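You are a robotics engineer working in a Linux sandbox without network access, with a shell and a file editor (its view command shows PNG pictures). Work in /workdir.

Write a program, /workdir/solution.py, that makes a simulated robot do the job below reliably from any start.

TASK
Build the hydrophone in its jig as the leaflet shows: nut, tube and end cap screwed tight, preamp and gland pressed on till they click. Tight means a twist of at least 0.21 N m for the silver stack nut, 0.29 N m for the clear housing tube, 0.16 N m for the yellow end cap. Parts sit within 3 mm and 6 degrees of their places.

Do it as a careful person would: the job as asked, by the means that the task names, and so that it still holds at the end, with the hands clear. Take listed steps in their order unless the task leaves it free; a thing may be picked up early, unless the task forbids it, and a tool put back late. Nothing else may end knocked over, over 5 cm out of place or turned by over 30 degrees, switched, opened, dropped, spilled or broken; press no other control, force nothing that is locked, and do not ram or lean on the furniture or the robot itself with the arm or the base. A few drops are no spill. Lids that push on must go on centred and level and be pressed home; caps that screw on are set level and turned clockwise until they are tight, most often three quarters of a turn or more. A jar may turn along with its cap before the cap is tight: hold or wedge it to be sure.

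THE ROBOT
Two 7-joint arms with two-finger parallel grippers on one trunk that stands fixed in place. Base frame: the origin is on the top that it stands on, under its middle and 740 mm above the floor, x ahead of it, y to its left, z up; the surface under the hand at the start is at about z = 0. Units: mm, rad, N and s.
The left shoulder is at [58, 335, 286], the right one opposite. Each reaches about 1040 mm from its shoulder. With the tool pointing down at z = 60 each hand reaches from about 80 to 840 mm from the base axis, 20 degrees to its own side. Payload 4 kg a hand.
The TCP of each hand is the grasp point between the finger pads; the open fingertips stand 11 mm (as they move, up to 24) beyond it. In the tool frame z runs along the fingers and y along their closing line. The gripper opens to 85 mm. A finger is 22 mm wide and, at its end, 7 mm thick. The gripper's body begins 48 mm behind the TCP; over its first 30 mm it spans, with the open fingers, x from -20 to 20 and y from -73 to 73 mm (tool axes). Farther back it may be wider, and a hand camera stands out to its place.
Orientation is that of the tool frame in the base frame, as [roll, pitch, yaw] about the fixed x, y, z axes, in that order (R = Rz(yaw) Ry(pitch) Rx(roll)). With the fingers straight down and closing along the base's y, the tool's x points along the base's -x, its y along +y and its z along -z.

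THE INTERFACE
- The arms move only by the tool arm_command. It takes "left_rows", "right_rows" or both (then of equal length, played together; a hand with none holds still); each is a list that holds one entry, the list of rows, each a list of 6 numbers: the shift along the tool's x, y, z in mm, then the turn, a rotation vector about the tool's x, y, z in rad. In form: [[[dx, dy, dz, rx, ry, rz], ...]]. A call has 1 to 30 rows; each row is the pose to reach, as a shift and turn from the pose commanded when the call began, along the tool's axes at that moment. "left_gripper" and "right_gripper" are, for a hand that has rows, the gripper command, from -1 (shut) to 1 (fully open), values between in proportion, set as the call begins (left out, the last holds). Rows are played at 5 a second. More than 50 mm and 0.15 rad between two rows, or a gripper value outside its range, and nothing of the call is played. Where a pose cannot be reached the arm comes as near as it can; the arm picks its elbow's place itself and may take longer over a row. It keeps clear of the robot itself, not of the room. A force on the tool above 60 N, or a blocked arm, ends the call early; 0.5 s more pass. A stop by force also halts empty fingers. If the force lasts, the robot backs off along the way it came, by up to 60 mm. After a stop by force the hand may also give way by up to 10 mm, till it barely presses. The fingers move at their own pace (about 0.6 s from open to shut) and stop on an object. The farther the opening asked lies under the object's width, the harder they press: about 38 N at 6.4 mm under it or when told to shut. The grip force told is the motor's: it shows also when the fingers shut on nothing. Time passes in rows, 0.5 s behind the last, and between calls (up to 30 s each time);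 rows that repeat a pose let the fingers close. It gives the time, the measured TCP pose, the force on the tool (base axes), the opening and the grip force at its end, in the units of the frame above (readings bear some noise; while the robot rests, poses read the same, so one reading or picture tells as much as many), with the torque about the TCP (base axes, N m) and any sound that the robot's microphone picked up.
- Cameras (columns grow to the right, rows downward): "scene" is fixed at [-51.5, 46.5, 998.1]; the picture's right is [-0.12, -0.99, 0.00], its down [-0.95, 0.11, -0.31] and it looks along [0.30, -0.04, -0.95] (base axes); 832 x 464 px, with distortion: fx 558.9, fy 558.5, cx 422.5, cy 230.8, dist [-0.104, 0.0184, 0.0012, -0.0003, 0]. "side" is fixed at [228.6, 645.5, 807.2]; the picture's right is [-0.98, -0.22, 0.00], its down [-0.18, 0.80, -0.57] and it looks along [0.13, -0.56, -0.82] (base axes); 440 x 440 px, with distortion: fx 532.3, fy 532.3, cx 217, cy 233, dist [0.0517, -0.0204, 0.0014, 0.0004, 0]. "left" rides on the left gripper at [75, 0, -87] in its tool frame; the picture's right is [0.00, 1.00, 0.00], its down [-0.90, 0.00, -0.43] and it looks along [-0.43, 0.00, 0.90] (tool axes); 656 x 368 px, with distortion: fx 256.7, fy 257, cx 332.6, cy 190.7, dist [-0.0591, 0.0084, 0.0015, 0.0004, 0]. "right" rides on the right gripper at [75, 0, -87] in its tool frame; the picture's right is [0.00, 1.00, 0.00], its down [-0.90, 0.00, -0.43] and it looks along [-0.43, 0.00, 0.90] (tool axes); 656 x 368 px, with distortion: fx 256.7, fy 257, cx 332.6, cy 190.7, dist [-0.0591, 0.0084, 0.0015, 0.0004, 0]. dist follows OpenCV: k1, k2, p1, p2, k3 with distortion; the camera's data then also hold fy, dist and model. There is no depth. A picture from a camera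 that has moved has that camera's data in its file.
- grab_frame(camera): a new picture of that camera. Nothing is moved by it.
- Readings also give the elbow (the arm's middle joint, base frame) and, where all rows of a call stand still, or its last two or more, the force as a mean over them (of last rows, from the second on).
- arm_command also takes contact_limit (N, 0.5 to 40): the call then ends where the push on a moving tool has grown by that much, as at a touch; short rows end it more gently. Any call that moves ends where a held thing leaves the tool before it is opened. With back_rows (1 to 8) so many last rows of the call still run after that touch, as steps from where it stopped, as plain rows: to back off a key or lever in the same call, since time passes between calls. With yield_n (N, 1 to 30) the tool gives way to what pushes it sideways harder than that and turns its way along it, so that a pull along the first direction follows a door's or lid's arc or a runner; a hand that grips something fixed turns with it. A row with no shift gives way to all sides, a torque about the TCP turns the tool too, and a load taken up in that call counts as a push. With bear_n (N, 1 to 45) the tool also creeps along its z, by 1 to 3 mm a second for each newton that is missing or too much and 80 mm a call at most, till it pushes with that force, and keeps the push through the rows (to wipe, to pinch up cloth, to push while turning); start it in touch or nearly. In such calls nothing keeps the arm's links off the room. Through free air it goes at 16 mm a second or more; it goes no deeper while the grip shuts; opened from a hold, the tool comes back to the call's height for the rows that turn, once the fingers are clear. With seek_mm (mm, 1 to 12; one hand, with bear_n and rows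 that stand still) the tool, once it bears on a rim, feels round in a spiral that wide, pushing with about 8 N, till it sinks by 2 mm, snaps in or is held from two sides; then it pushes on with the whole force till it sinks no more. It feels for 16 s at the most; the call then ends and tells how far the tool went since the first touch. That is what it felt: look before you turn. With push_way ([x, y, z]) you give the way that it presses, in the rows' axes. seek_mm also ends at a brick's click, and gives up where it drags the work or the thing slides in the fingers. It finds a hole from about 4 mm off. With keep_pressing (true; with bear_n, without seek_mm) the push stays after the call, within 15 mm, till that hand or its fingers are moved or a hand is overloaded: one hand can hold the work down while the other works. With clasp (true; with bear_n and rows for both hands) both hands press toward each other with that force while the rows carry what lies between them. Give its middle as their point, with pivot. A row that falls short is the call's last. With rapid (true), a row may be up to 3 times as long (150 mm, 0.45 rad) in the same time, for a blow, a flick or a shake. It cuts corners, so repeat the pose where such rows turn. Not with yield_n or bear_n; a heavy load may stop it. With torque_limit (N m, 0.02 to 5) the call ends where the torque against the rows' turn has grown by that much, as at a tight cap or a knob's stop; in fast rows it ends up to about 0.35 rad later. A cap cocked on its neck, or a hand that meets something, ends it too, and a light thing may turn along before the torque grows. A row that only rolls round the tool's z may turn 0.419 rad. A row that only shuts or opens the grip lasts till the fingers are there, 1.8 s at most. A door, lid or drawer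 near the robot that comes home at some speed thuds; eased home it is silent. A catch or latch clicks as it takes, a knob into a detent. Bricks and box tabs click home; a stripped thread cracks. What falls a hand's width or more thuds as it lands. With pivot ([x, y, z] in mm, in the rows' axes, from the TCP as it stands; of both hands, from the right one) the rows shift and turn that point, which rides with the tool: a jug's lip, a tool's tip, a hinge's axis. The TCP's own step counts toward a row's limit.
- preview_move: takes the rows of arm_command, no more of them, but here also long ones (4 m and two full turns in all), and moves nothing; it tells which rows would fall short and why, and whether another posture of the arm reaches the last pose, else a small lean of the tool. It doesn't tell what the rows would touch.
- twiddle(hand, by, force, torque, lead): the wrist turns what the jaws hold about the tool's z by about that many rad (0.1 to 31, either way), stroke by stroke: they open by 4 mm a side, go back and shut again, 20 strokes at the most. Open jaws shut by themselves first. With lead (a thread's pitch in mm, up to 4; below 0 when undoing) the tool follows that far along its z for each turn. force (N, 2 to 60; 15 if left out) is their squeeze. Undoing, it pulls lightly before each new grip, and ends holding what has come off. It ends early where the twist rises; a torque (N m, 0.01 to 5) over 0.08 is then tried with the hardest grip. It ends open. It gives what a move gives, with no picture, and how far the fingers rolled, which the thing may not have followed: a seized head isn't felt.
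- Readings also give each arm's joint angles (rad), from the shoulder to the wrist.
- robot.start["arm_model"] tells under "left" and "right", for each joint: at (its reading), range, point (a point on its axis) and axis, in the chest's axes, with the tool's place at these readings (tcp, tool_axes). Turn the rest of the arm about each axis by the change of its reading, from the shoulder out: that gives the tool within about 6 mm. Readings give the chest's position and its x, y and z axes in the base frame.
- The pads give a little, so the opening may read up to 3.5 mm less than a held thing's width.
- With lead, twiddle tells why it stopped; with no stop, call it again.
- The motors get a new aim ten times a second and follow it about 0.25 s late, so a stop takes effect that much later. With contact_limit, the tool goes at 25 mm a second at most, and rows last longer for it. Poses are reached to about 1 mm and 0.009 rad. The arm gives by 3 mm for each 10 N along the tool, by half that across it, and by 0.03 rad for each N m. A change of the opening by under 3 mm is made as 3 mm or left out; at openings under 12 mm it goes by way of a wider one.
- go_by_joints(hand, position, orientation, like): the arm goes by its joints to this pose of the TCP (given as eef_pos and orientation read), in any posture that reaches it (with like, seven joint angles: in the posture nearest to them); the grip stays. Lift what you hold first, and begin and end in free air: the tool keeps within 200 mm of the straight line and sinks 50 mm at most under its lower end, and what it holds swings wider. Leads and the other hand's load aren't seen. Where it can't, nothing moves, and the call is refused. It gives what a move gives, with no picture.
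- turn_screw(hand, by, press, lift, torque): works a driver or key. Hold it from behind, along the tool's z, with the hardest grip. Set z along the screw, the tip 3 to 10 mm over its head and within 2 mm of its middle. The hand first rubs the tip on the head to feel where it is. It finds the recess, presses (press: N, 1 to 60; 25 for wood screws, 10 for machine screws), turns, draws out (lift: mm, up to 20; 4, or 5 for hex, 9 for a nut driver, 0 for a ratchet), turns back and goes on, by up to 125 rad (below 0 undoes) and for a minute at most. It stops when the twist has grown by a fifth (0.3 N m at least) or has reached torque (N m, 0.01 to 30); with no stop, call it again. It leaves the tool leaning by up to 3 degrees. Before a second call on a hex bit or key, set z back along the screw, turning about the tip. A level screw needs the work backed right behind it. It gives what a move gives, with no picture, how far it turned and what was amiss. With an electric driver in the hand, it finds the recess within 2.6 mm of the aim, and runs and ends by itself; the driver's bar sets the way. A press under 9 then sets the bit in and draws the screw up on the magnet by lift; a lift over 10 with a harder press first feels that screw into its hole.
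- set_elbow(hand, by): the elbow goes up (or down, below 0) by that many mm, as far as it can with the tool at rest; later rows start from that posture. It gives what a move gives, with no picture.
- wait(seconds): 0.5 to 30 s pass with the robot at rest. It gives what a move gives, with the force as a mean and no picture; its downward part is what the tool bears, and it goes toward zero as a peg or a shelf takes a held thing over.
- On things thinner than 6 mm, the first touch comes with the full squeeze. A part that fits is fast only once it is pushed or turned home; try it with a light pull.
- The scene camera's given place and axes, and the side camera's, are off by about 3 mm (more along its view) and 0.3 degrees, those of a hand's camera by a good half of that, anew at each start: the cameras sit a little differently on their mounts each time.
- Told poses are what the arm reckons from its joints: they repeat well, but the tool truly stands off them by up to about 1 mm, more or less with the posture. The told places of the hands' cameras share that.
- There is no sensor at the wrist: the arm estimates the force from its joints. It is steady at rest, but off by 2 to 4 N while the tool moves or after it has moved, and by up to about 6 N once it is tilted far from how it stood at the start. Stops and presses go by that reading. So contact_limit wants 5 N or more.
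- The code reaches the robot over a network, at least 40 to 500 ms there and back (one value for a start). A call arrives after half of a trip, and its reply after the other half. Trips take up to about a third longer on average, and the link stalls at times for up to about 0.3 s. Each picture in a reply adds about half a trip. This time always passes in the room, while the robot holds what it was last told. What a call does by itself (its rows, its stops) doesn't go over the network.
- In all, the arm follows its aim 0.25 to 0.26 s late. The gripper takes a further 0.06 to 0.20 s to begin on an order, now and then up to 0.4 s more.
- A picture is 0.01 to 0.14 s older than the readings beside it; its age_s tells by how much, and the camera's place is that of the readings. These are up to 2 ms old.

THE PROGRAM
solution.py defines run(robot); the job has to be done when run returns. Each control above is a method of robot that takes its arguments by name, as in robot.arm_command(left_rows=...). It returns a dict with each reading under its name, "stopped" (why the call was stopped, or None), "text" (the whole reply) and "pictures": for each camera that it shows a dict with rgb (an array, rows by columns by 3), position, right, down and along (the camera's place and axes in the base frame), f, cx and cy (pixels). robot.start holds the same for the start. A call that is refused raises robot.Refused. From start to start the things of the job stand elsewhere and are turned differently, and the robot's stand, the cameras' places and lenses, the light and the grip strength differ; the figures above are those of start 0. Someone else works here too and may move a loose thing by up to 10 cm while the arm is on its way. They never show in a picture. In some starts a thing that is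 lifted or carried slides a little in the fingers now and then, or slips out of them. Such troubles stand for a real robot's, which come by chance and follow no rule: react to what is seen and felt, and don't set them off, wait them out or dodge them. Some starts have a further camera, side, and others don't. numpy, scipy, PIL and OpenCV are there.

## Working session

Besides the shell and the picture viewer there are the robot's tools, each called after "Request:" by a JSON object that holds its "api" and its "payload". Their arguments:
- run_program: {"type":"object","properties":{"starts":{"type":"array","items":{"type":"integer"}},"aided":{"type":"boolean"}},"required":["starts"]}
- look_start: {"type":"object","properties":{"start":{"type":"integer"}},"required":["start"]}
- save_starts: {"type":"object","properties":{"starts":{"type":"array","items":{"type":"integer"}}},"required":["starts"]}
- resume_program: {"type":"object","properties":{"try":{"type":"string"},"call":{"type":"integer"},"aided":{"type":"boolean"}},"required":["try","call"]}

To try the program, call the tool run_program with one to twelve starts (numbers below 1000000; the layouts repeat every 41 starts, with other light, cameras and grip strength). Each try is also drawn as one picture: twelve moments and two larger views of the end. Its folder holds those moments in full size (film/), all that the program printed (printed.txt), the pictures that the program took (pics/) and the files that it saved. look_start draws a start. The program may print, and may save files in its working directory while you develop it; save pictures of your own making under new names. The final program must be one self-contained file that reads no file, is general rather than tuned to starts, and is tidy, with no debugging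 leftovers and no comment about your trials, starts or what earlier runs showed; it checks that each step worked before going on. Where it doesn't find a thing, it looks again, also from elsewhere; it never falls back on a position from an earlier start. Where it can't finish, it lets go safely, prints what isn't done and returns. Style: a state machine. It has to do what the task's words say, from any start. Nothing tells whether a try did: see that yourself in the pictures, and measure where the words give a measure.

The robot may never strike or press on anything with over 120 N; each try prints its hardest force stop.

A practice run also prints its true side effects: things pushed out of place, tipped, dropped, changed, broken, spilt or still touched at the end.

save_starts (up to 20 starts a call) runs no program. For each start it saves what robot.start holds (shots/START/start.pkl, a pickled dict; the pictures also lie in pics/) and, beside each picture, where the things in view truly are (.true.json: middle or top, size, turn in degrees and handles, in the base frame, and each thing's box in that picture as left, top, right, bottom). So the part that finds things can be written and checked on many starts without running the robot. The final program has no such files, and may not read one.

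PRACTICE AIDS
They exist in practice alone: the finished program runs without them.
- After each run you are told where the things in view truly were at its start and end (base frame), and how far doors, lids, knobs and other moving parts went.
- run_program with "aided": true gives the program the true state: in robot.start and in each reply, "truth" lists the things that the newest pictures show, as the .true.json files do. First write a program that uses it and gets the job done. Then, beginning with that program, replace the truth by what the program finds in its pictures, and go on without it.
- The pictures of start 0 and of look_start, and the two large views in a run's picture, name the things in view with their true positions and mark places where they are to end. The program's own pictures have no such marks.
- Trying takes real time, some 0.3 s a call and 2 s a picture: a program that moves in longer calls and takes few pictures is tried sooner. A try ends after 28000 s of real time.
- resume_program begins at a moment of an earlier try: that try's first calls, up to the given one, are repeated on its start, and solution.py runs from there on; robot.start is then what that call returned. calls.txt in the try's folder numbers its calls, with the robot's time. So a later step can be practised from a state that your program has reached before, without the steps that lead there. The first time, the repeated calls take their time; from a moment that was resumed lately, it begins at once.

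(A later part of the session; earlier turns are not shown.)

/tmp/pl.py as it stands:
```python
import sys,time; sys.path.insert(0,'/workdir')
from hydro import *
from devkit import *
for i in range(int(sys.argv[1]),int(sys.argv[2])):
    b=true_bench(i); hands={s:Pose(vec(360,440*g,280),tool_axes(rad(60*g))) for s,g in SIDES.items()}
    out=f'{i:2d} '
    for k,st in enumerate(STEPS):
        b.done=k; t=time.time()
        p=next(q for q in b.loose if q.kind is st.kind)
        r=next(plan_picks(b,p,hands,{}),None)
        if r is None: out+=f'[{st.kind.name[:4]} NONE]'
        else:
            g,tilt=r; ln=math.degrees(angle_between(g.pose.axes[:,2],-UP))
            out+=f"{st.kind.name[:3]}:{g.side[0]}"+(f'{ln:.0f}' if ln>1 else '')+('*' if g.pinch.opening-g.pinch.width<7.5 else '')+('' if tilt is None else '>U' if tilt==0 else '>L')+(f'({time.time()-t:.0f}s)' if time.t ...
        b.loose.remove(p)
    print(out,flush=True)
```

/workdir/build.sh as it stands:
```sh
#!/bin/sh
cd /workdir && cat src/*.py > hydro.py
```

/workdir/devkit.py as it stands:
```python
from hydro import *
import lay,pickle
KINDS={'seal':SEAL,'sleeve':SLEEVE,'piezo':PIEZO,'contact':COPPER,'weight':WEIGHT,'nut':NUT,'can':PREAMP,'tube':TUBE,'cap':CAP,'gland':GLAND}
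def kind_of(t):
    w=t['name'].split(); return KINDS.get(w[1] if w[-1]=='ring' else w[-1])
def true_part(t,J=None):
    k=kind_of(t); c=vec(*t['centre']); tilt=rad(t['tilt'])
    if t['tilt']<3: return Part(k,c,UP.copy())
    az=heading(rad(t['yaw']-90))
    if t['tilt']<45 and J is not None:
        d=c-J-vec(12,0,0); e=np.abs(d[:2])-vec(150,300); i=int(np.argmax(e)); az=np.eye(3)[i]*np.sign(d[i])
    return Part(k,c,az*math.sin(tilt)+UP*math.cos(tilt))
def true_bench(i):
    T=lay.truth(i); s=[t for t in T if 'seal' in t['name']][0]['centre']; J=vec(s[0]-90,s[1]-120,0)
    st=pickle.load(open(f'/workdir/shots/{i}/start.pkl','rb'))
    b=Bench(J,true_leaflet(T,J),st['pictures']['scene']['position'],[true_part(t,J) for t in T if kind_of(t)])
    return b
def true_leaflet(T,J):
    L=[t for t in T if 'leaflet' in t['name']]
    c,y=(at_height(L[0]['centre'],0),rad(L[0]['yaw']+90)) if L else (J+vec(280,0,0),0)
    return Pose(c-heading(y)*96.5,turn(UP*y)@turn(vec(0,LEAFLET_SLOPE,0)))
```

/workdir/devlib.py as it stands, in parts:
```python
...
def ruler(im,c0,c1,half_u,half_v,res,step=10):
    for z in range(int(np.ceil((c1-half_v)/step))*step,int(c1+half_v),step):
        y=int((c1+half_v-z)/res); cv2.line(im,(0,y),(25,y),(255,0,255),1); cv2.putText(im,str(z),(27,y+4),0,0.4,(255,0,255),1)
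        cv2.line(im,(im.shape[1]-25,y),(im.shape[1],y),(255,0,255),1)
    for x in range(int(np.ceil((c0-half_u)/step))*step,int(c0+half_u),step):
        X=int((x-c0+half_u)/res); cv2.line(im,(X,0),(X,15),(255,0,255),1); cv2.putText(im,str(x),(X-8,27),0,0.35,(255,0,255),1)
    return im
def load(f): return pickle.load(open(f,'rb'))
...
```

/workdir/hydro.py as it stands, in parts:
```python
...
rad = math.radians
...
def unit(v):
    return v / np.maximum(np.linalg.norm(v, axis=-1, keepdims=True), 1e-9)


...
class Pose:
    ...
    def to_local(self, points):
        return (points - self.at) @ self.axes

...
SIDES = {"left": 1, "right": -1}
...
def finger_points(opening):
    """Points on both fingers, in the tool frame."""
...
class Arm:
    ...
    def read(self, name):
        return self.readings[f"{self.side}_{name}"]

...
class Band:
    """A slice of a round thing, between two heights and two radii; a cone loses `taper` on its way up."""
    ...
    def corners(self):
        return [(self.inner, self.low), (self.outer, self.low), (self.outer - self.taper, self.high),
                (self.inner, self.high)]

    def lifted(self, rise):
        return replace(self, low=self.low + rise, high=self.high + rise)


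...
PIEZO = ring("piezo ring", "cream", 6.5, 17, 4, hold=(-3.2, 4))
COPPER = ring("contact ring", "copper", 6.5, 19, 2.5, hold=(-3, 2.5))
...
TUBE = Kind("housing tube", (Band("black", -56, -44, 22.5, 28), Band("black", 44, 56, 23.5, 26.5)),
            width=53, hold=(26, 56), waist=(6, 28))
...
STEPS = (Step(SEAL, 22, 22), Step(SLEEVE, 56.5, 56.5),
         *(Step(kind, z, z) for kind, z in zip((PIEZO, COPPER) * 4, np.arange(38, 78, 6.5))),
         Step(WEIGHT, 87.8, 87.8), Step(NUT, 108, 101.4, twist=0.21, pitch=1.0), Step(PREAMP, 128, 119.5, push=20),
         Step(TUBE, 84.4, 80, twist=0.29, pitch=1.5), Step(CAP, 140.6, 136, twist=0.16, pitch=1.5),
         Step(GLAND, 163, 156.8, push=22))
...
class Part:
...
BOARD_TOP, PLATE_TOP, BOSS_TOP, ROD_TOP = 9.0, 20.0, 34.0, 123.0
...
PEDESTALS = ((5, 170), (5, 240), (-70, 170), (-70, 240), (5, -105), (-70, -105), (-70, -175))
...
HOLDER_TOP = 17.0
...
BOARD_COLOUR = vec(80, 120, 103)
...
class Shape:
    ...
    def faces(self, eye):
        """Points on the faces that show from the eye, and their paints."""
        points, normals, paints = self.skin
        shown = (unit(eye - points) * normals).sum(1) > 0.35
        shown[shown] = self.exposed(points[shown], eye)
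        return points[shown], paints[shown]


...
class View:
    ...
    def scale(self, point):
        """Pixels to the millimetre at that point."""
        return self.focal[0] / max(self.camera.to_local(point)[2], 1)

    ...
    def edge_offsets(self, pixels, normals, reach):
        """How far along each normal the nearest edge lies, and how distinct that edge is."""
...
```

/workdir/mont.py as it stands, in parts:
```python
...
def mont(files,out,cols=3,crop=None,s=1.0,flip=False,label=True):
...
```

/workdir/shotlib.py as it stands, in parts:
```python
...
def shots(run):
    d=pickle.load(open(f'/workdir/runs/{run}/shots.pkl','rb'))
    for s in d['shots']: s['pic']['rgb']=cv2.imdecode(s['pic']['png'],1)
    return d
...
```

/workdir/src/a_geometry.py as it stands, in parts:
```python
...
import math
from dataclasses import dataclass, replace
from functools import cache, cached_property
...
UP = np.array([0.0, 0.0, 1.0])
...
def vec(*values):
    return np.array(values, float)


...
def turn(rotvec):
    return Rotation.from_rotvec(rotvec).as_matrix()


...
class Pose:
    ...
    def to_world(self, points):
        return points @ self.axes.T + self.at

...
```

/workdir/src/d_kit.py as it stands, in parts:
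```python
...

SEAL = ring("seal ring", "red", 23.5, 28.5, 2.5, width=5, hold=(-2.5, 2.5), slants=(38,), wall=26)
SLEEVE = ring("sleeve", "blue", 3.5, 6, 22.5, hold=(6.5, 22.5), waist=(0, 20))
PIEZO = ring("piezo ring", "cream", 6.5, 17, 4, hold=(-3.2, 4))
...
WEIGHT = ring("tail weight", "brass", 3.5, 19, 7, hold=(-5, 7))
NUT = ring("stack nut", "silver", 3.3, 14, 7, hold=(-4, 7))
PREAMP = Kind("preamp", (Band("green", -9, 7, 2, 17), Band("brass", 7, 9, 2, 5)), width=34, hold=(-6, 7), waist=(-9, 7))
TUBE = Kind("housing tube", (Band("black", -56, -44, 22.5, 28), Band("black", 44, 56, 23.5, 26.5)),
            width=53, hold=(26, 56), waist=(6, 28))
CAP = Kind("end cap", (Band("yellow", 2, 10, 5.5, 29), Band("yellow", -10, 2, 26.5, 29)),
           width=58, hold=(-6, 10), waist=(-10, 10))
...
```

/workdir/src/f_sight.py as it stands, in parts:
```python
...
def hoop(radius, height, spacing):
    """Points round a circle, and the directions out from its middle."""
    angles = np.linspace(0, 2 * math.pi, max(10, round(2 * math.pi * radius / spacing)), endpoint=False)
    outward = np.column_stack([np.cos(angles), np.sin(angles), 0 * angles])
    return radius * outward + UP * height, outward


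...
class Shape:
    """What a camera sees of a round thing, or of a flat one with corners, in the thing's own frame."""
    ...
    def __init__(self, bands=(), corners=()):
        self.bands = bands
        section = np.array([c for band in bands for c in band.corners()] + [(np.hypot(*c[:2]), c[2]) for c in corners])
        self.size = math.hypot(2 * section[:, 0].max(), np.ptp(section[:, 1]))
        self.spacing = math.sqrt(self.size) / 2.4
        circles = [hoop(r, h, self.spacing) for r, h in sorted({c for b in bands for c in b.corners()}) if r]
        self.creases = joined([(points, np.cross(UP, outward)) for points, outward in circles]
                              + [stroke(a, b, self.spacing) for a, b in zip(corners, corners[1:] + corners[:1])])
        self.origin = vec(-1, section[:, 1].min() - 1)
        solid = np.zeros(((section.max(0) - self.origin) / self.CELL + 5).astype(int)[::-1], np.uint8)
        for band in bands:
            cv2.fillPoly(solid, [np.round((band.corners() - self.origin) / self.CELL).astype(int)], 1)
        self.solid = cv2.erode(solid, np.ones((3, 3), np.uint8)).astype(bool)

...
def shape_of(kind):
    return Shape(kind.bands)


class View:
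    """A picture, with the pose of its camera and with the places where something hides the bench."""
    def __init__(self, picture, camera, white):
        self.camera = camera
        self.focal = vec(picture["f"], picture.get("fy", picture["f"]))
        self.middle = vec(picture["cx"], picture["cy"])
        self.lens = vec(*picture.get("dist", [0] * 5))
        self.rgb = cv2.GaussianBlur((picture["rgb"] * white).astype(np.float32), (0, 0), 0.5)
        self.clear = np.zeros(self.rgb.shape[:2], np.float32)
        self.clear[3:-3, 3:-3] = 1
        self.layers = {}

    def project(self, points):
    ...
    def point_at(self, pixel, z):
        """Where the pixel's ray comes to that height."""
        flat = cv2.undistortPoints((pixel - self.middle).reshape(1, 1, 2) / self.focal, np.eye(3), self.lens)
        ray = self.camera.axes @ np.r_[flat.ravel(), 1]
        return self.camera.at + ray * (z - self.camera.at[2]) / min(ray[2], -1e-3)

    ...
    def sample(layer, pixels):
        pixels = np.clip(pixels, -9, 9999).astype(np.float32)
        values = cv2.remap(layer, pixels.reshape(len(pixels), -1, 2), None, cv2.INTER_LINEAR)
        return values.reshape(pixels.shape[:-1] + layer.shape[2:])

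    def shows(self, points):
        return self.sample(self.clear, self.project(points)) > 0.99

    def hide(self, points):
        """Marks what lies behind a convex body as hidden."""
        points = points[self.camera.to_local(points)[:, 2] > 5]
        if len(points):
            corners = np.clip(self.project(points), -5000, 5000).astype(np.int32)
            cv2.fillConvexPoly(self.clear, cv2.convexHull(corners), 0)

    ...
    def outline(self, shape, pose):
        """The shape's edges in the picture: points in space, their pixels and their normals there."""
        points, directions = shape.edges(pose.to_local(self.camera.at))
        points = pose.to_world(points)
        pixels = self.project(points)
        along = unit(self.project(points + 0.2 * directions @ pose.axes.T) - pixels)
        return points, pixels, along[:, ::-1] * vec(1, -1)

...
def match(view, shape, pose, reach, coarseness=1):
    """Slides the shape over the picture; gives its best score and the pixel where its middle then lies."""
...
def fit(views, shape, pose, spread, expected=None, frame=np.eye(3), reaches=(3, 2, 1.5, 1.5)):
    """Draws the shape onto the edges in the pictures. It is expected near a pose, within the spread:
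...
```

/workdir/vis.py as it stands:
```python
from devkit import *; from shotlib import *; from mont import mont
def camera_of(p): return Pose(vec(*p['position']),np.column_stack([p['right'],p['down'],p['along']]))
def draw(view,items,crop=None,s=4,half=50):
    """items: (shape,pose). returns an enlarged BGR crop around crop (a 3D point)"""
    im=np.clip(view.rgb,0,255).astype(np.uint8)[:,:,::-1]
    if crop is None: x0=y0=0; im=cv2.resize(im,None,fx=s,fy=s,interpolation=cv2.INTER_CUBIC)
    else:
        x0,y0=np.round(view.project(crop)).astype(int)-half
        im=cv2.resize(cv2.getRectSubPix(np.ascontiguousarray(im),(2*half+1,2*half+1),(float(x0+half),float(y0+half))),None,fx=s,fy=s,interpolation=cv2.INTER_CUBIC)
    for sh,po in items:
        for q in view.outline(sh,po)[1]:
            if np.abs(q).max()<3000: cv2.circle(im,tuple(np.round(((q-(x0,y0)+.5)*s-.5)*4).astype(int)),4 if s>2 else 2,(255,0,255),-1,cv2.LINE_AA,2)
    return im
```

View /workdir/v/a.png

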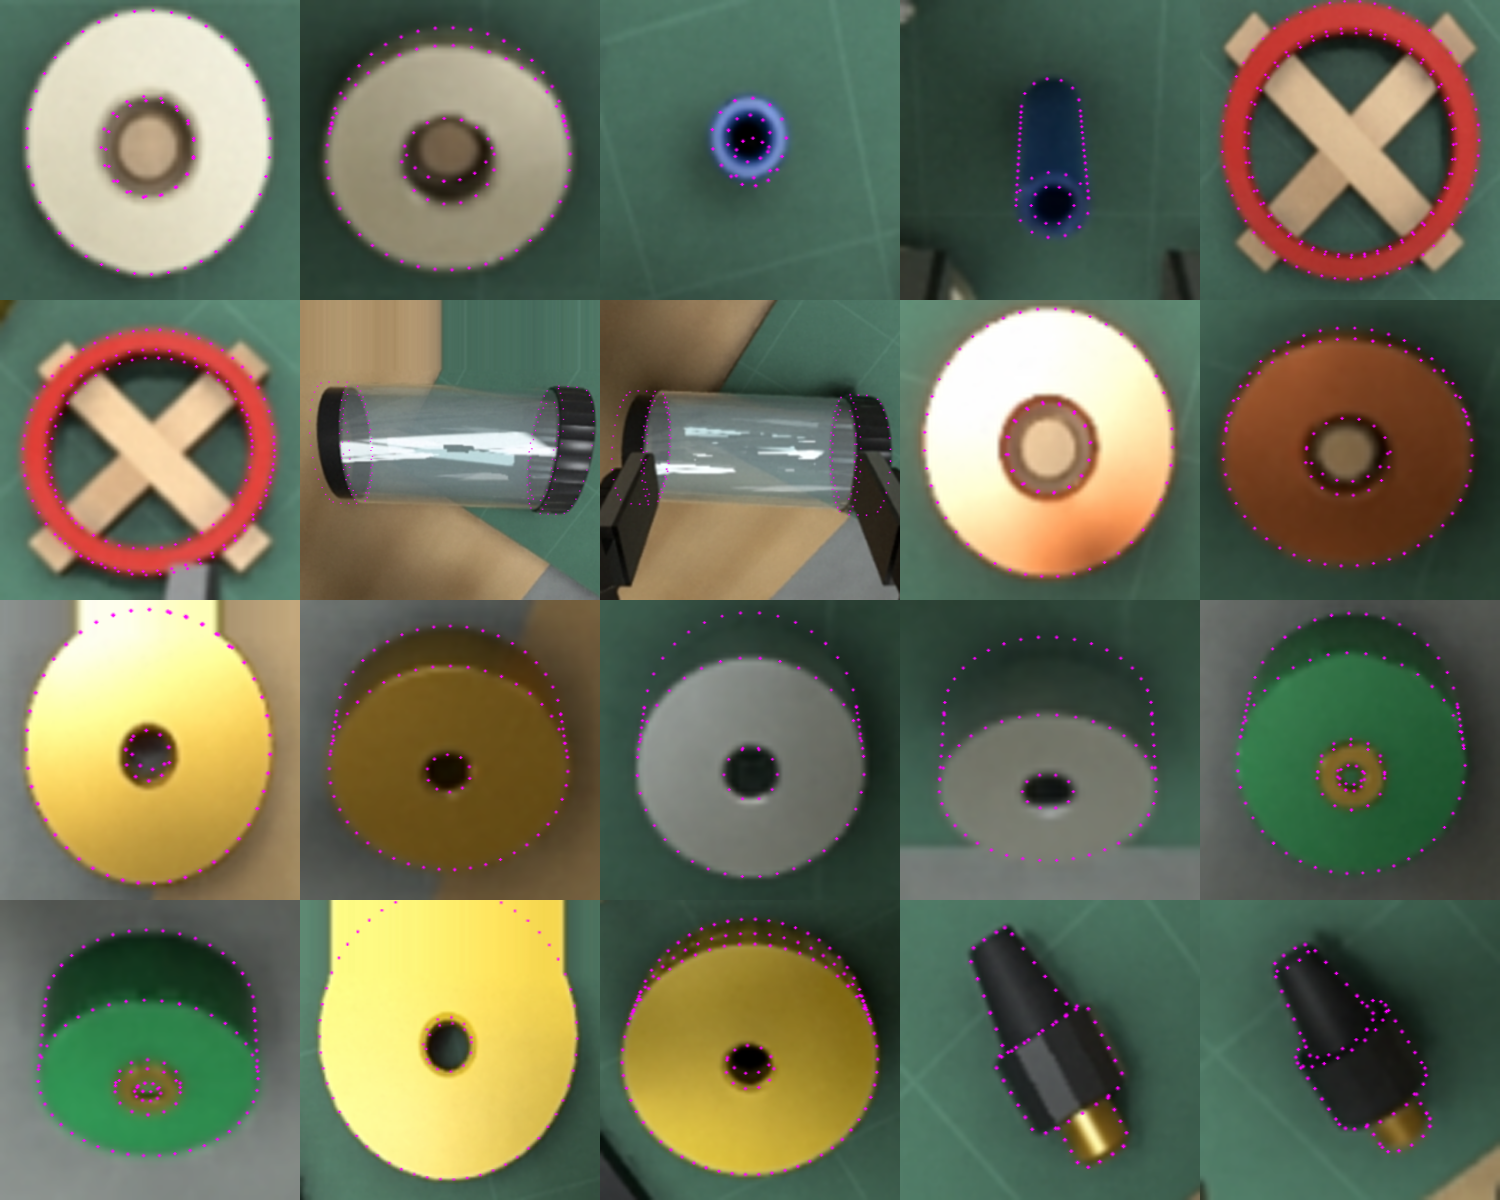

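```bash
cd /workdir; python - <<'E'
p='src/f_sight.py'; s=open(p).read()
s=s.replace('''        circles = [hoop(r, h, self.spacing) for r, h in sorted({c for b in bands for c in b.corners()}) if r]
''','''        joints = Counter((corner, band.paint) for band in bands for corner in band.corners())
        circles = [hoop(r, h, self.spacing) for r, h in {c for (c, _), count in joints.items() if count == 1} if r]
''')
open(p,'w').write(s)
p='src/a_geometry.py'; s=open(p).read()
s=s.replace("from dataclasses import","from collections import Counter\nfrom dataclasses import")
open(p,'w').write(s)
E
cat > src/g_eyes.py <<'E'
# ---------------------------------------------------------------- finding things

FOOT = (Band("silver", PLATE_TOP, BOSS_TOP, 0, 22), Band("silver", BOSS_TOP, ROD_TOP, 0, 3))
PLATE = tuple(vec(36 * x, 36 * y, PLATE_TOP) for x, y in ((1, 1), (-1, 1), (-1, -1), (1, -1)))
LEVEL = vec(1e-4, 1e-4, 1e-4)


@cache
def work_shape(done):
    """The foot with the parts that are on it after so many steps."""
    return Shape(FOOT + tuple(band.lifted(step.home) for step in STEPS[:done] for band in step.kind.bands), PLATE)


def corrected(camera, mount):
    """The camera's true pose, from the told one and the error of its mount (a shift and a turn)."""
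    return Pose(camera.to_world(mount[:3]), camera.axes @ turn(mount[3:]))


def landmarks():
    """The foot and the rings on their holders: each one's shape, place beside the rod, and the height of its top."""
    marks = [(work_shape(0), 0 * UP, PLATE_TOP)]
    for x, y in PEDESTALS:
        kind = PIEZO if y > 0 else COPPER
        marks.append((shape_of(kind), vec(x, y, HOLDER_TOP + kind.half), kind.half))
    return marks


def calibrate(views, jig):
    """Finds the error of a hand camera's mount and the place of the rod, from views of the board."""
    marks, told = landmarks(), [view.camera for view in views]
    unknowns = np.r_[np.zeros(6), jig[:2], np.zeros(2 * len(marks) - 2)]
    spread = np.r_[3, 3, 4, [0.008] * 3, 20, 20, [0.3] * (2 * len(marks) - 2)]
    start = unknowns.copy()

    def settle(values):
        for view, camera in zip(views, told):
            view.camera = corrected(camera, values[:6])
        shifts = values[6:8] + np.r_[0, 0, values[8:]].reshape(-1, 2)
        return [place + np.r_[shift, 0] for (_, place, _), shift in zip(marks, shifts)]

    def misses(values):
        places = settle(values)
        errors = [view.project(places[i] + UP * marks[i][2]) - pixel for view, i, pixel in sightings]
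        return np.r_[np.ravel(errors) / 0.25, (values - start) / spread]

    for reach in (14, 2):
        sightings = []
        for (i, place), view in product(enumerate(settle(unknowns)), views):
            shape, _, top = marks[i]
            pose = Pose(place, np.eye(3))
            if view.shows(view.outline(shape, pose)[0]).mean() > 0.9:
                score, pixel = match(view, shape, pose, reach, 1 + (reach > 5))
                pose = Pose(view.point_at(pixel, place[2]), pose.axes)
                pose = fit([view], shape, pose, np.r_[3, 3, 1e-3, LEVEL])
                if score > 0.25:
                    sightings.append((view, i, view.project(pose.at + UP * top)))
        result = least_squares(misses, unknowns, loss="soft_l1", x_scale=spread)
        unknowns = result.x
    settle(unknowns)
    errors = np.linalg.norm(result.fun[:2 * len(sightings)].reshape(-1, 2), axis=1) * 0.25
    return unknowns[:6], np.r_[unknowns[6:8], 0], errors, sightings, unknowns[8:]


E
./build.sh
cat >> vis.py <<'E'
def tool_of(s): return Pose(vec(*s['rd'][s['cam']+'_eef_pos']),Rotation.from_euler('xyz',s['rd'][s['cam']+'_orientation']).as_matrix())
def view_of(s,mount=np.zeros(6),white=np.ones(3)):
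    v=View(s['pic'],corrected(camera_of(s['pic']),mount),white)
    if s['cam'] in SIDES:
        T=tool_of(s); f=finger_points(round(s['rd'][s['cam']+'_width']))
        for side in (1,-1): v.hide(T.to_world(f[f[:,1]*side>0]))
    return v
E
cat > /tmp/cal.py <<'E'
from vis import *
import time
out={}
np.set_printoptions(linewidth=200,suppress=True)
for run in RUNS:
    d=shots(run)
    for side in SIDES:
        S=[s for s in d['shots'] if s['cam']==side and s['tag'].startswith('cal')]
        V=[view_of(s) for s in S]; t0=time.time()
        m,J,e,sg,off=calibrate(V,d['J']+vec(3,-3,0))
        out[run,side]=(m,J)
        print(run[9:],side[0],m[:3].round(1),np.degrees(m[3:]).round(2),'J',(J-d['J'])[:2].round(2),'n',len(e),'foot',sum(i==0 for _,i,_ in sg),'med',np.median(e).round(2),'max',e.max().round(1),'foot err',np.mean([x for x,(_,i,_) in zip(e,sg) if i==0]).round(2),'off',np.abs(off).max().round(2),round(time.time()-t0,1))
pickle.dump(out,open('/workdir/mounts.pkl','wb'))
E
PYTHONPATH=/workdir python /tmp/cal.py
```

```text
Traceback (most recent call last):
  File "/tmp/cal.py", line 1, in <module>
    from vis import *
  File "/workdir/vis.py", line 1, in <module>
    from devkit import *; from shotlib import *; from mont import mont
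    ^^^^^^^^^^^^^^^^^^^^
  File "/workdir/devkit.py", line 1, in <module>
    from hydro import *
  File "/workdir/hydro.py", line 8, in <module>
    import cv2
ModuleNotFoundError: No module named 'cv2'
```

```bash
cd /workdir; echo $PYTHONPATH; mkdir -p t; mv /tmp/cal.py t/cal.py; cp /tmp/pl.py t/pl.py; python - < t/cal.py
```

```text
0 l [1.  0.6 1.8] [-0.14 -0.04 -0.12] J [-0.38  0.14] n 34 foot 6 med 0.12 max 0.4 foot err 0.2 off 0.21 1.7
0 r [ 0.2 -1.   0.1] [-0.09  0.15 -0.38] J [-0.5  -0.41] n 31 foot 6 med 0.12 max 0.7 foot err 0.32 off 0.19 1.4
7 l [-1.4  1.1 -0.7] [-0.28  0.09  0.08] J [-0.12 -0.25] n 35 foot 6 med 0.22 max 0.8 foot err 0.41 off 0.13 1.4
7 r [ 1.1 -0.  -2.6] [-0.05  0.11 -0.03] J [ 0.15 -0.28] n 32 foot 6 med 0.19 max 0.4 foot err 0.23 off 0.23 1.6
13 l [ 1.5 -0.1  0.6] [-0.   -0.04  0.1 ] J [-0.73 -0.87] n 28 foot 6 med 0.1 max 0.3 foot err 0.18 off 0.12 1.2
13 r [-0.8  0.8  0.3] [-0.08  0.05  0.13] J [ 0.33 -0.7 ] n 29 foot 6 med 0.19 max 1.3 foot err 0.64 off 1.26 1.4
17 l [ 1.3 -1.1 -1.6] [-0.13  0.11 -0.21] J [-0.06  0.31] n 29 foot 6 med 0.2 max 0.9 foot err 0.25 off 0.14 1.8
17 r [ 1.9  0.  -1.3] [ 0.03  0.05 -0.07] J [-0.47 -0.48] n 33 foot 6 med 0.17 max 0.6 foot err 0.19 off 0.28 1.8
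42 l [ 0.7  1.  -0.3] [-0.1   0.1  -0.11] J [0.44 0.22] n 29 foot 6 med 0.16 max 0.4 foot err 0.21 off 0.16 1.6
42 r [0.2 1.2 0.2] [ 0.08  0.08 -0.15] J [ 0.17 -0.08] n 34 foot 6 med 0.15 max 0.4 foot err 0.16 off 0.19 1.6
43 l [1.7 0.2 0.3] [-0.08  0.1   0.14] J [-0.31  1.12] n 36 foot 6 med 0.24 max 0.5 foot err 0.24 off 0.47 1.9
43 r [-0.2  0.6 -3.2] [-0.    0.07  0.27] J [-0.37 -0.38] n 35 foot 6 med 0.19 max 0.9 foot err 0.24 off 0.15 2.2
44 l [2.7 1.8 3.1] [-0.09  0.07 -0.1 ] J [-0.02 -0.04] n 30 foot 6 med 0.18 max 0.8 foot err 0.36 off 0.22 2.0
44 r [-0.   0.2 -1.2] [-0.16 -0.15  0.02] J [-0.04 -0.27] n 34 foot 6 med 0.21 max 0.6 foot err 0.31 off 0.26 1.9
45 l [ 1.4 -0.9  1.1] [-0.06 -0.07  0.02] J [-0.34  0.87] n 35 foot 6 med 0.13 max 0.7 foot err 0.26 off 0.37 2.0
45 r [1.5 0.7 3.5] [-0.05 -0.04  0.14] J [-0.33  0.39] n 33 foot 6 med 0.14 max 0.5 foot err 0.23 off 0.31 1.9
46 l [-2.7  1.3  1. ] [-0.08  0.28 -0.18] J [-0.33 -0.  ] n 32 foot 6 med 0.22 max 0.8 foot err 0.25 off 0.35 1.6
46 r [-0.1  2.4 -1.5] [-0.07 -0.03  0.17] J [-0.56  0.56] n 36 foot 6 med 0.13 max 0.4 foot err 0.17 off 0.29 1.6
47 l [ 2.4  1.1 -2.5] [-0.27  0.03 -0.02] J [ 0.05 -0.15] n 36 foot 6 med 0.13 max 0.4 foot err 0.2 off 0.1 1.8
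47 r [-1.   0.9 -2.6] [ 0.03 -0.15  0.05] J [ 0.21 -0.39] n 34 foot 6 med 0.17 max 0.6 foot err 0.28 off 0.16 1.9
49 l [ 0.  -0.3 -2.6] [-0.06  0.02 -0.1 ] J [-0.07  0.38] n 28 foot 6 med 0.17 max 0.4 foot err 0.22 off 0.28 1.6
49 r [ 0.4 -0.5 -0.3] [ 0.08 -0.03 -0.12] J [0.26 0.55] n 36 foot 6 med 0.16 max 0.6 foot err 0.24 off 0.43 2.2
50 l [ 0.6  0.2 -2.7] [-0.18  0.05  0.07] J [0.33 0.35] n 32 foot 6 med 0.15 max 0.5 foot err 0.26 off 0.21 1.9
50 r [1.7 0.5 5.7] [-0.12  0.18  0.07] J [0.05 0.48] n 31 foot 6 med 0.21 max 0.6 foot err 0.28 off 0.13 1.9
51 l [ 0.6  2.3 -1.6] [-0.24  0.15  0.12] J [ 0.1  -0.17] n 32 foot 6 med 0.14 max 0.5 foot err 0.22 off 0.23 2.1
51 r [ 1.4 -0.3 -1.6] [-0.12  0.13  0.14] J [-0.21 -0.62] n 36 foot 6 med 0.15 max 0.3 foot err 0.12 off 0.19 2.0
52 l [ 1.2 -0.4 -1. ] [-0.16  0.08  0.21] J [ 0.12 -0.49] n 35 foot 6 med 0.17 max 0.4 foot err 0.19 off 0.14 1.9
52 r [ 0.1  0.5 -0.4] [-0.12 -0.11  0.13] J [0.34 0.1 ] n 33 foot 6 med 0.19 max 0.5 foot err 0.27 off 0.14 1.5
53 l [0.9 0.6 2.1] [-0.01  0.08 -0.02] J [-0.11  0.43] n 27 foot 6 med 0.18 max 0.5 foot err 0.25 off 0.37 1.6
53 r [ 0.2  2.  -4.5] [ 0.03 -0.01  0.05] J [0.78 0.36] n 36 foot 6 med 0.15 max 0.7 foot err 0.3 off 0.21 2.0
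54 l [-0.6  1.1  0.4] [-0.23 -0.04  0.18] J [-0.15  0.58] n 28 foot 6 med 0.14 max 0.5 foot err 0.24 off 0.55 1.6
54 r [0.3 1.4 1.3] [0.05 0.09 0.24] J [-0.9   0.31] n 29 foot 6 med 0.14 max 0.5 foot err 0.24 off 0.38 1.8
```

```bash
cd /workdir; sed -i 's/self.middle = vec(picture\["cx"\], picture\["cy"\])/self.middle = vec(picture["cx"], picture["cy"]) - 0.5/' src/f_sight.py; ./build.sh; python - < t/cal.py | awk '{print}' > /tmp/o.txt; python - <<'E'
import pickle,numpy as np
m=np.array([v[0] for v in pickle.load(open('/workdir/mounts.pkl','rb')).values()]); print(m[:,:3].mean(0),np.degrees(m[:,3:].mean(0)),m[:,:3].std(0),np.degrees(m[:,3:].std(0)))
E
cat >> vis.py <<'E'
import os
MOUNTS=pickle.load(open('/workdir/mounts.pkl','rb')) if os.path.exists('/workdir/mounts.pkl') else {}
def cview(run,s): return view_of(s,MOUNTS[run,s['cam']][0] if s['cam'] in SIDES else np.zeros(6))
def rect(v,c,u,w,hu,hw,res):
    A,B=np.meshgrid(np.arange(-hu,hu,res),np.arange(hw,-hw,-res)); P=c+A[...,None]*u+B[...,None]*w
    return np.ascontiguousarray(np.clip(255*(v.sample(v.rgb,v.project(P))/255)**0.7,0,255).astype(np.uint8)[:,:,::-1])
E
python - <<'E'
from vis import *
from devlib import ruler
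ims=[]
for run in ('025_start43','025_start45','025_start52','025_start53'):
    d=shots(run)
    s=[s for s in d['shots'] if s['tag']=='look housing tube'][0]; v=cview(run,s)
    p=[true_part(t) for t in s['truth'] if kind_of(t) is TUBE][0]; sh=shape_of(TUBE)
    r=[(match(v,sh,o.pose,4),o) for o in [Part(TUBE,p.at,turn(UP*rad(a))@p.axis) for a in range(0,360,2)]]; (sc,px),o=max(r,key=lambda x:x[0][0])
    f=fit([v],sh,o.pose,vec(.3,.3,.3,.05,.05,.05)); ax=f.axes[:,2]; w=unit(np.cross(ax,v.camera.at-f.at))
    print(run,sc,(f.at-p.at).round(1),f.to_local(v.camera.at).round(1))
    ims.append(ruler(rect(v,f.at,ax,w,75,38,0.2),0,0,75,38,0.2))
mont(ims,'v/a.png',cols=2)
E
```

```text
[ 0.26161919  0.3364366  -0.2767382 ] [-0.02026293  0.00634263  0.03445355] [1.11297061 0.87854991 2.12120477] [0.09318298 0.09287439 0.14436346]
025_start43 0.22565535262221934 [-0.1 -0.1 -0.1] [ 85.2 132.3  26.3]
025_start45 0.18082613456302454 [-0.3 -0.2  0.1] [158.4  12.4  -3.2]
025_start52 0.17438851519194928 [-0.2 -0.1  0.1] [  -5.5 -160.3   -4.4]
025_start53 0.16864639236574075 [ 0. -0.  0.] [-45.6 151.9 -14.7]
```

View /workdir/v/a.png

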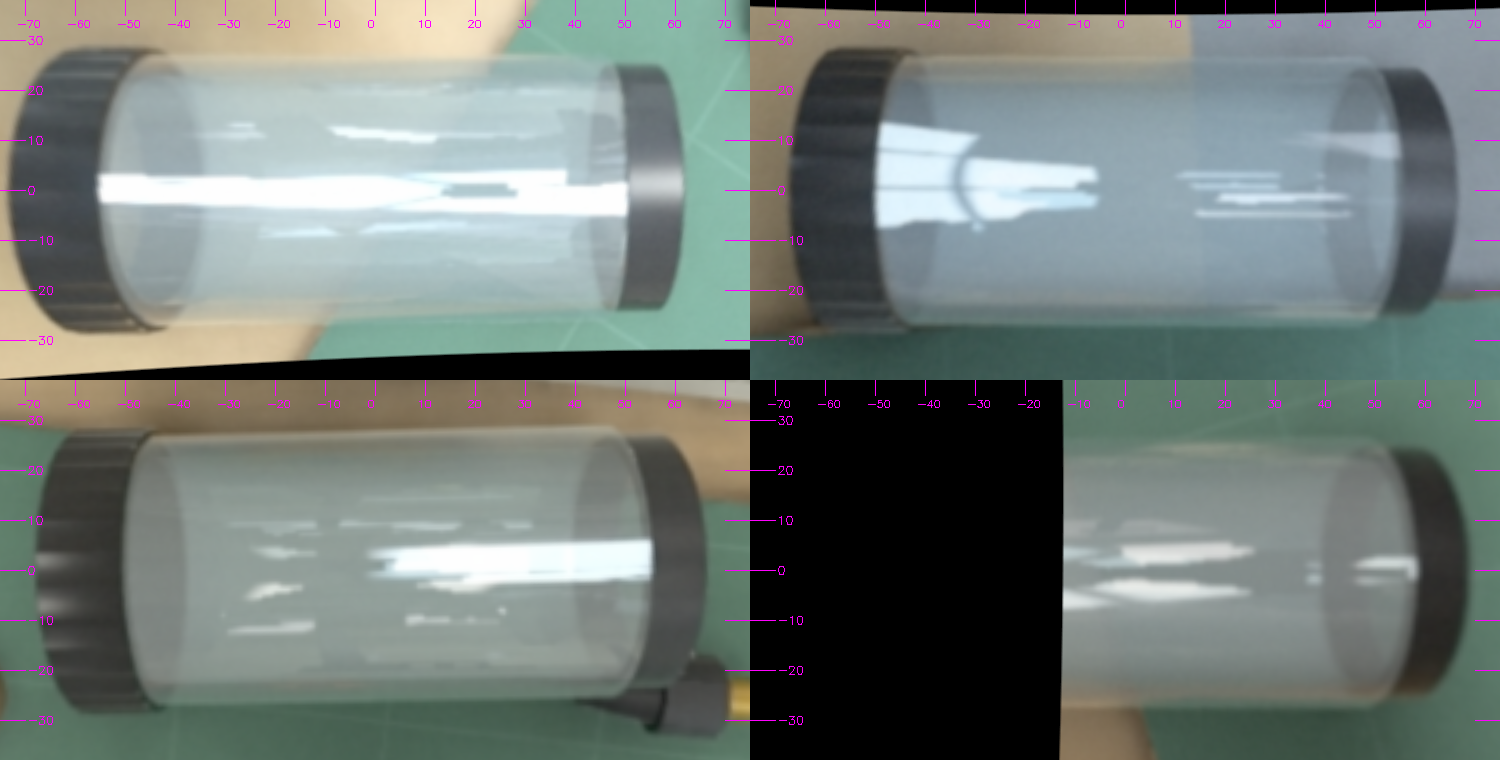

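```bash
cd /workdir; python - <<'E'
p='src/d_kit.py'; s=open(p).read()
s=s.replace('''(Band("black", -56, -44, 22.5, 28), Band("black", 44, 56, 23.5, 26.5)),
            width''','''(Band("black", -56, -42, 22.5, 27.7), Band("clear", -42, 45.5, 23, 26),
                             Band("black", 45.5, 56, 22, 24.5)), width''')
open(p,'w').write(s)
E
./build.sh
cat > t/gt.py <<'E'
# refined ground truth of every part in every hand view
from vis import *
GT={}
for run in RUNS:
    d=shots(run); S=[s for s in d['shots'] if s['cam'] in SIDES]; V=[cview(run,s) for s in S]
    seen={}
    for i,s in enumerate(S):
        for t in s['truth']:
            if kind_of(t): seen.setdefault((t['name'],tuple(t['centre']),t['yaw']),(t,[]))[1].append(i)
    for (name,c,_),(t,idx) in seen.items():
        p=true_part(t,d['J']); sh=shape_of(p.kind)
        idx=[i for i in idx if V[i].shows(V[i].outline(sh,p.pose)[0]).mean()>0.7]
        idx.sort(key=lambda i:-V[i].scale(p.at)); best=idx[:3]
        if not best: continue
        if p.tilt>0.8:
            opts=[Part(p.kind,p.at,turn(UP*rad(a))@p.axis) for a in range(0,360,3)]
            p=max(opts,key=lambda o:sum(match(V[i],sh,o.pose,1,2)[0] for i in best))
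        rot=1e-4 if t['tilt']<2 else 0.05
        f=fit([V[i] for i in best],sh,p.pose,vec(1,1,.5,rot,rot,rot))
        GT.setdefault(run,[]).append((p.kind.name,f.at,f.axes[:,2],idx,t))
pickle.dump(GT,open('/workdir/gt.pkl','wb'))
E
time python - < t/gt.py
cat > t/dims.py <<'E'
from vis import *
GT=pickle.load(open('/workdir/gt.pkl','rb')); K={k.name:k for k in KINDS.values()}
acc={}; dz={}
for run in RUNS:
    d=shots(run); S=[s for s in d['shots'] if s['cam'] in SIDES]; V=[cview(run,s) for s in S]
    for name,at,ax,idx,t in GT[run]:
        p=Part(K[name],at,ax); sh=shape_of(p.kind); po=p.pose; dz.setdefault(name,[]).append(at-t['centre'])
        for i in idx[:4]:
            v=V[i]
            if v.scale(at)<1.1: continue
            P,px,n=v.outline(sh,po); off,w=v.edge_offsets(px,n,2.5); w=w*v.shows(P); L=po.to_local(P)
            out=unit(L*vec(1,1,0))@po.axes.T
            a=((v.project(P+out)-px)*n).sum(1); b=((v.project(P+ax)-px)*n).sum(1)
            for l,x,y,o,ww in zip(L,a,b,off,w): acc.setdefault((name,round(float(np.hypot(*l[:2])),2),round(float(l[2]),2)),[]).append((x,y,o,ww))
for name,k in K.items():
    print(name,np.mean(dz[name],0).round(2),np.std(dz[name],0).round(2))
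    for r,h in sorted({c for b in k.bands for c in b.corners()}):
        A=np.array(acc.get((name,r,h),[]))
        if len(A)<60: continue
        x=np.zeros(2)
        for _ in range(10):
            w=A[:,3]/(1+((A[:,2]-A[:,:2]@x)/.5)**2)**2; x=np.linalg.solve((A[:,:2].T*w)@A[:,:2]+np.eye(2)*.01,(A[:,:2].T*w)@A[:,2])
        print(f'     ({r},{h}) -> r {r+x[0]:.2f} h {h+x[1]:.2f} n {len(A)} w {w.mean():.2f}')
E
python - < t/dims.py
```

```text
seal ring [-0.14  0.11 -0.62] [0.27 0.37 0.28]
     (23.5,-2.5) -> r 23.14 h -1.68 n 2025 w 0.36
     (23.5,2.5) -> r 22.81 h 1.98 n 3008 w 0.48
     (28.5,-2.5) -> r 28.29 h -1.75 n 1235 w 0.37
     (28.5,2.5) -> r 28.39 h 2.47 n 3648 w 0.59
sleeve [-0.23 -0.01 -0.45] [0.46 0.32 0.41]
     (3.5,-22.5) -> r 3.63 h -22.72 n 122 w 0.17
     (3.5,22.5) -> r 3.29 h 22.12 n 550 w 0.44
     (6,-22.5) -> r 5.80 h -21.87 n 365 w 0.54
     (6.0,22.5) -> r 5.89 h 22.45 n 740 w 0.48
piezo ring [-0.24  0.04 -0.03] [0.3  0.36 0.27]
     (6.5,-4) -> r 6.81 h -4.52 n 1841 w 0.29
     (6.5,4) -> r 6.45 h 3.16 n 4352 w 0.63
     (17,-4) -> r 16.84 h -3.79 n 5042 w 0.53
     (17.0,4) -> r 17.05 h 3.94 n 11008 w 0.66
contact ring [-0.06  0.12 -0.58] [0.38 0.34 0.36]
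     (6.5,-2.5) -> r 6.67 h -2.59 n 1575 w 0.22
     (6.5,2.5) -> r 6.74 h 1.55 n 3072 w 0.32
     (19,-2.5) -> r 18.57 h -2.64 n 3861 w 0.27
     (19.0,2.5) -> r 18.88 h 2.49 n 8832 w 0.55
tail weight [-0.09  0.05 -0.3 ] [0.41 0.31 0.55]
     (3.5,-7) -> r 4.60 h -10.52 n 130 w 0.36
     (3.5,7) -> r 3.37 h 6.38 n 628 w 0.38
     (19,-7) -> r 18.86 h -6.18 n 1129 w 0.49
     (19.0,7) -> r 18.91 h 7.04 n 2827 w 0.58
stack nut [-0.2  -0.09 -0.11] [0.42 0.43 0.28]
     (3.3,7) -> r 3.14 h 6.88 n 640 w 0.49
     (14,-7) -> r 13.86 h -6.95 n 1160 w 0.19
     (14.0,7) -> r 13.76 h 7.15 n 2432 w 0.49
preamp [-0.23  0.09 -0.29] [0.42 0.31 0.49]
     (2,7) -> r 2.23 h 7.02 n 287 w 0.37
     (2,9) -> r 2.00 h 8.84 n 618 w 0.52
     (5,7) -> r 4.62 h 7.45 n 428 w 0.44
     (5.0,9) -> r 4.78 h 8.74 n 740 w 0.50
     (17,-9) -> r 16.89 h -8.29 n 1175 w 0.47
     (17.0,7) -> r 16.87 h 6.99 n 2531 w 0.51
housing tube [ 0.05 -0.16  0.04] [0.35 0.45 0.34]
     (22,45.5) -> r 22.52 h 46.05 n 221 w 0.51
     (22,56) -> r 22.48 h 56.06 n 616 w 0.30
     (22.5,-56) -> r 23.33 h -56.07 n 170 w 0.40
     (24.5,45.5) -> r 24.33 h 45.58 n 330 w 0.33
     (24.5,56) -> r 24.37 h 55.93 n 961 w 0.38
     (26,-42) -> r 26.09 h -42.16 n 534 w 0.41
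     (26.0,45.5) -> r 26.06 h 45.97 n 680 w 0.26
     (27.7,-56) -> r 27.63 h -55.98 n 787 w 0.43
     (27.7,-42) -> r 27.69 h -41.97 n 755 w 0.33
end cap [ 0.   -0.   -0.03] [0.5  0.4  0.37]
     (5.5,2) -> r 5.17 h 1.05 n 335 w 0.43
     (5.5,10) -> r 4.96 h 9.01 n 671 w 0.52
     (29,-10) -> r 28.82 h -9.23 n 1134 w 0.43
     (29.0,10) -> r 28.83 h 10.20 n 3416 w 0.53
cable gland [-0.08 -0.03  0.14] [0.41 0.46 0.29]
     (3.7,19.5) -> r 3.76 h 19.40 n 366 w 0.52
     (5,-19.5) -> r 4.03 h -19.48 n 437 w 0.32
     (5.0,-10.5) -> r 4.99 h -10.40 n 121 w 0.53
     (6.5,3.5) -> r 6.70 h 3.38 n 281 w 0.35
     (9,-10.5) -> r 8.92 h -10.40 n 682 w 0.48
     (9.0,3.5) -> r 8.92 h 3.33 n 737 w 0.42
real	0m58.347s
user	0m55.922s
sys	0m0.477s
```

```bash
cd /workdir; python - <<'E'
p='src/d_kit.py'; s=open(p).read()
s=s.replace('''(Band("black", -56, -42, 22.5, 27.7), Band("clear", -42, 45.5, 23, 26),
                             Band("black", 45.5, 56, 22, 24.5))''','''(Band("black", -56, -42, 23.3, 27.7), Band("clear", -42, 46, 23.3, 26),
                             Band("black", 46, 56, 22.5, 24.4))''')
s=s.replace('"red", 23.5, 28.5','"red", 23, 28.4').replace('"blue", 3.5, 6,','"blue", 3.4, 6,').replace('Band("yellow", 2, 10, 5.5, 29), Band("yellow", -10, 2, 26.5, 29)','Band("yellow", 2, 10, 5.1, 28.9), Band("yellow", -10, 2, 25, 28.9)').replace('"silver", 3.3, 14','"silver", 3.2, 13.9')
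open(p,'w').write(s)
E
./build.sh
cat >> vis.py <<'E'
def whites(d):
    J=d['J']; out={}
    g=np.stack(np.meshgrid(np.arange(-130,155,10.),np.arange(-290,290,10.),[9.]),-1).reshape(-1,3)+J
    for s in d['shots']:
        if s['tag'] in('scene','cal1','cal2'):
            v=view_of(s); c=v.sample(v.rgb,v.project(g[v.shows(g)])); c=np.median(c[c[:,1]>c[:,0]*1.15],0)
            out[s['cam']]=BOARD_COLOUR/c*c[1]/BOARD_COLOUR[1]
    return out
def all_views(run):
    d=shots(run); W=whites(d)
    for s in d['shots']: s['view']=view_of(s,MOUNTS[run,s['cam']][0] if s['cam'] in SIDES else np.zeros(6),W[s['cam']])
    return d
KN={k.name:k for k in KINDS.values()}
E
cat > t/col.py <<'E'
from vis import *
GT=pickle.load(open('/workdir/gt.pkl','rb')); C={}
rng=np.random.default_rng(0)
for run in RUNS:
    d=all_views(run); J=d['J']; V=[s['view'] for s in d['shots'] if s['cam'] in SIDES]
    for name,at,ax,idx,t in GT[run]:
        p=Part(KN[name],at,ax); sh=shape_of(p.kind); po=p.pose
        for i in idx:
            v=V[i]
            if v.scale(at)<0.8: continue
            P,pa=sh.faces(po.to_local(v.camera.at)); P=po.to_world(P); ok=v.shows(P); c=v.sample(v.rgb,v.project(P))
            for q in set(pa): C.setdefault(q+':'+name[:4],[]).append(c[ok&(pa==q)][::2])
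    for v in V:
        for name,lo,hi in(('board',(-130,-290,9),(155,290,9)),('wood',(60,-560,0),(170,-340,0)),('mat',(-220,-300,0),(-150,300,0))):
            g=rng.uniform(lo,hi,(40,3))+J; g=g[v.shows(g)]
            if len(g): C.setdefault('bg:'+name,[]).append(v.sample(v.rgb,v.project(g)))
C={k:np.concatenate(v) for k,v in C.items()}; pickle.dump(C,open('/workdir/colours.pkl','wb'))
ims=[]
for k,c in sorted(C.items()):
    im=np.full((250,500,3),255,np.uint8); c=c[rng.permutation(len(c))[:2500]]; L=np.log(c+8); a=L[:,0]-L[:,1]; b=L[:,2]-L[:,1]
    for x in np.arange(-2,2.1,.5):
        g=(200,)*3 if x else (90,)*3; cv2.line(im,(int(110+x*70),0),(int(110+x*70),250),g) if x<=1.5 else 0; cv2.line(im,(0,int(90-x*70)),(250,int(90-x*70)),g)
    for x in range(0,256,50): cv2.line(im,(255+int(x*.95),0),(255+int(x*.95),250),(200,200,200))
    for x in np.arange(0,2.5,.5): cv2.line(im,(255,int(245-x*100)),(500,int(245-x*100)),(200,200,200))
    for x,y,cc in zip(a,b,c):
        col=tuple(int(u*.85) for u in np.clip(cc[::-1],0,255)); cv2.circle(im,(int(110+x*70),int(90-y*70)),1,col,-1); cv2.circle(im,(255+int(min(cc.max(),255)*.95),int(245-np.hypot(x,y)*100)),1,col,-1)
    cv2.putText(im,k,(3,14),0,.5,(255,0,255),1); ims.append(im)
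mont(ims,'v/a.png',cols=3)
E
python - < t/col.py
```

```text
(no output)
```

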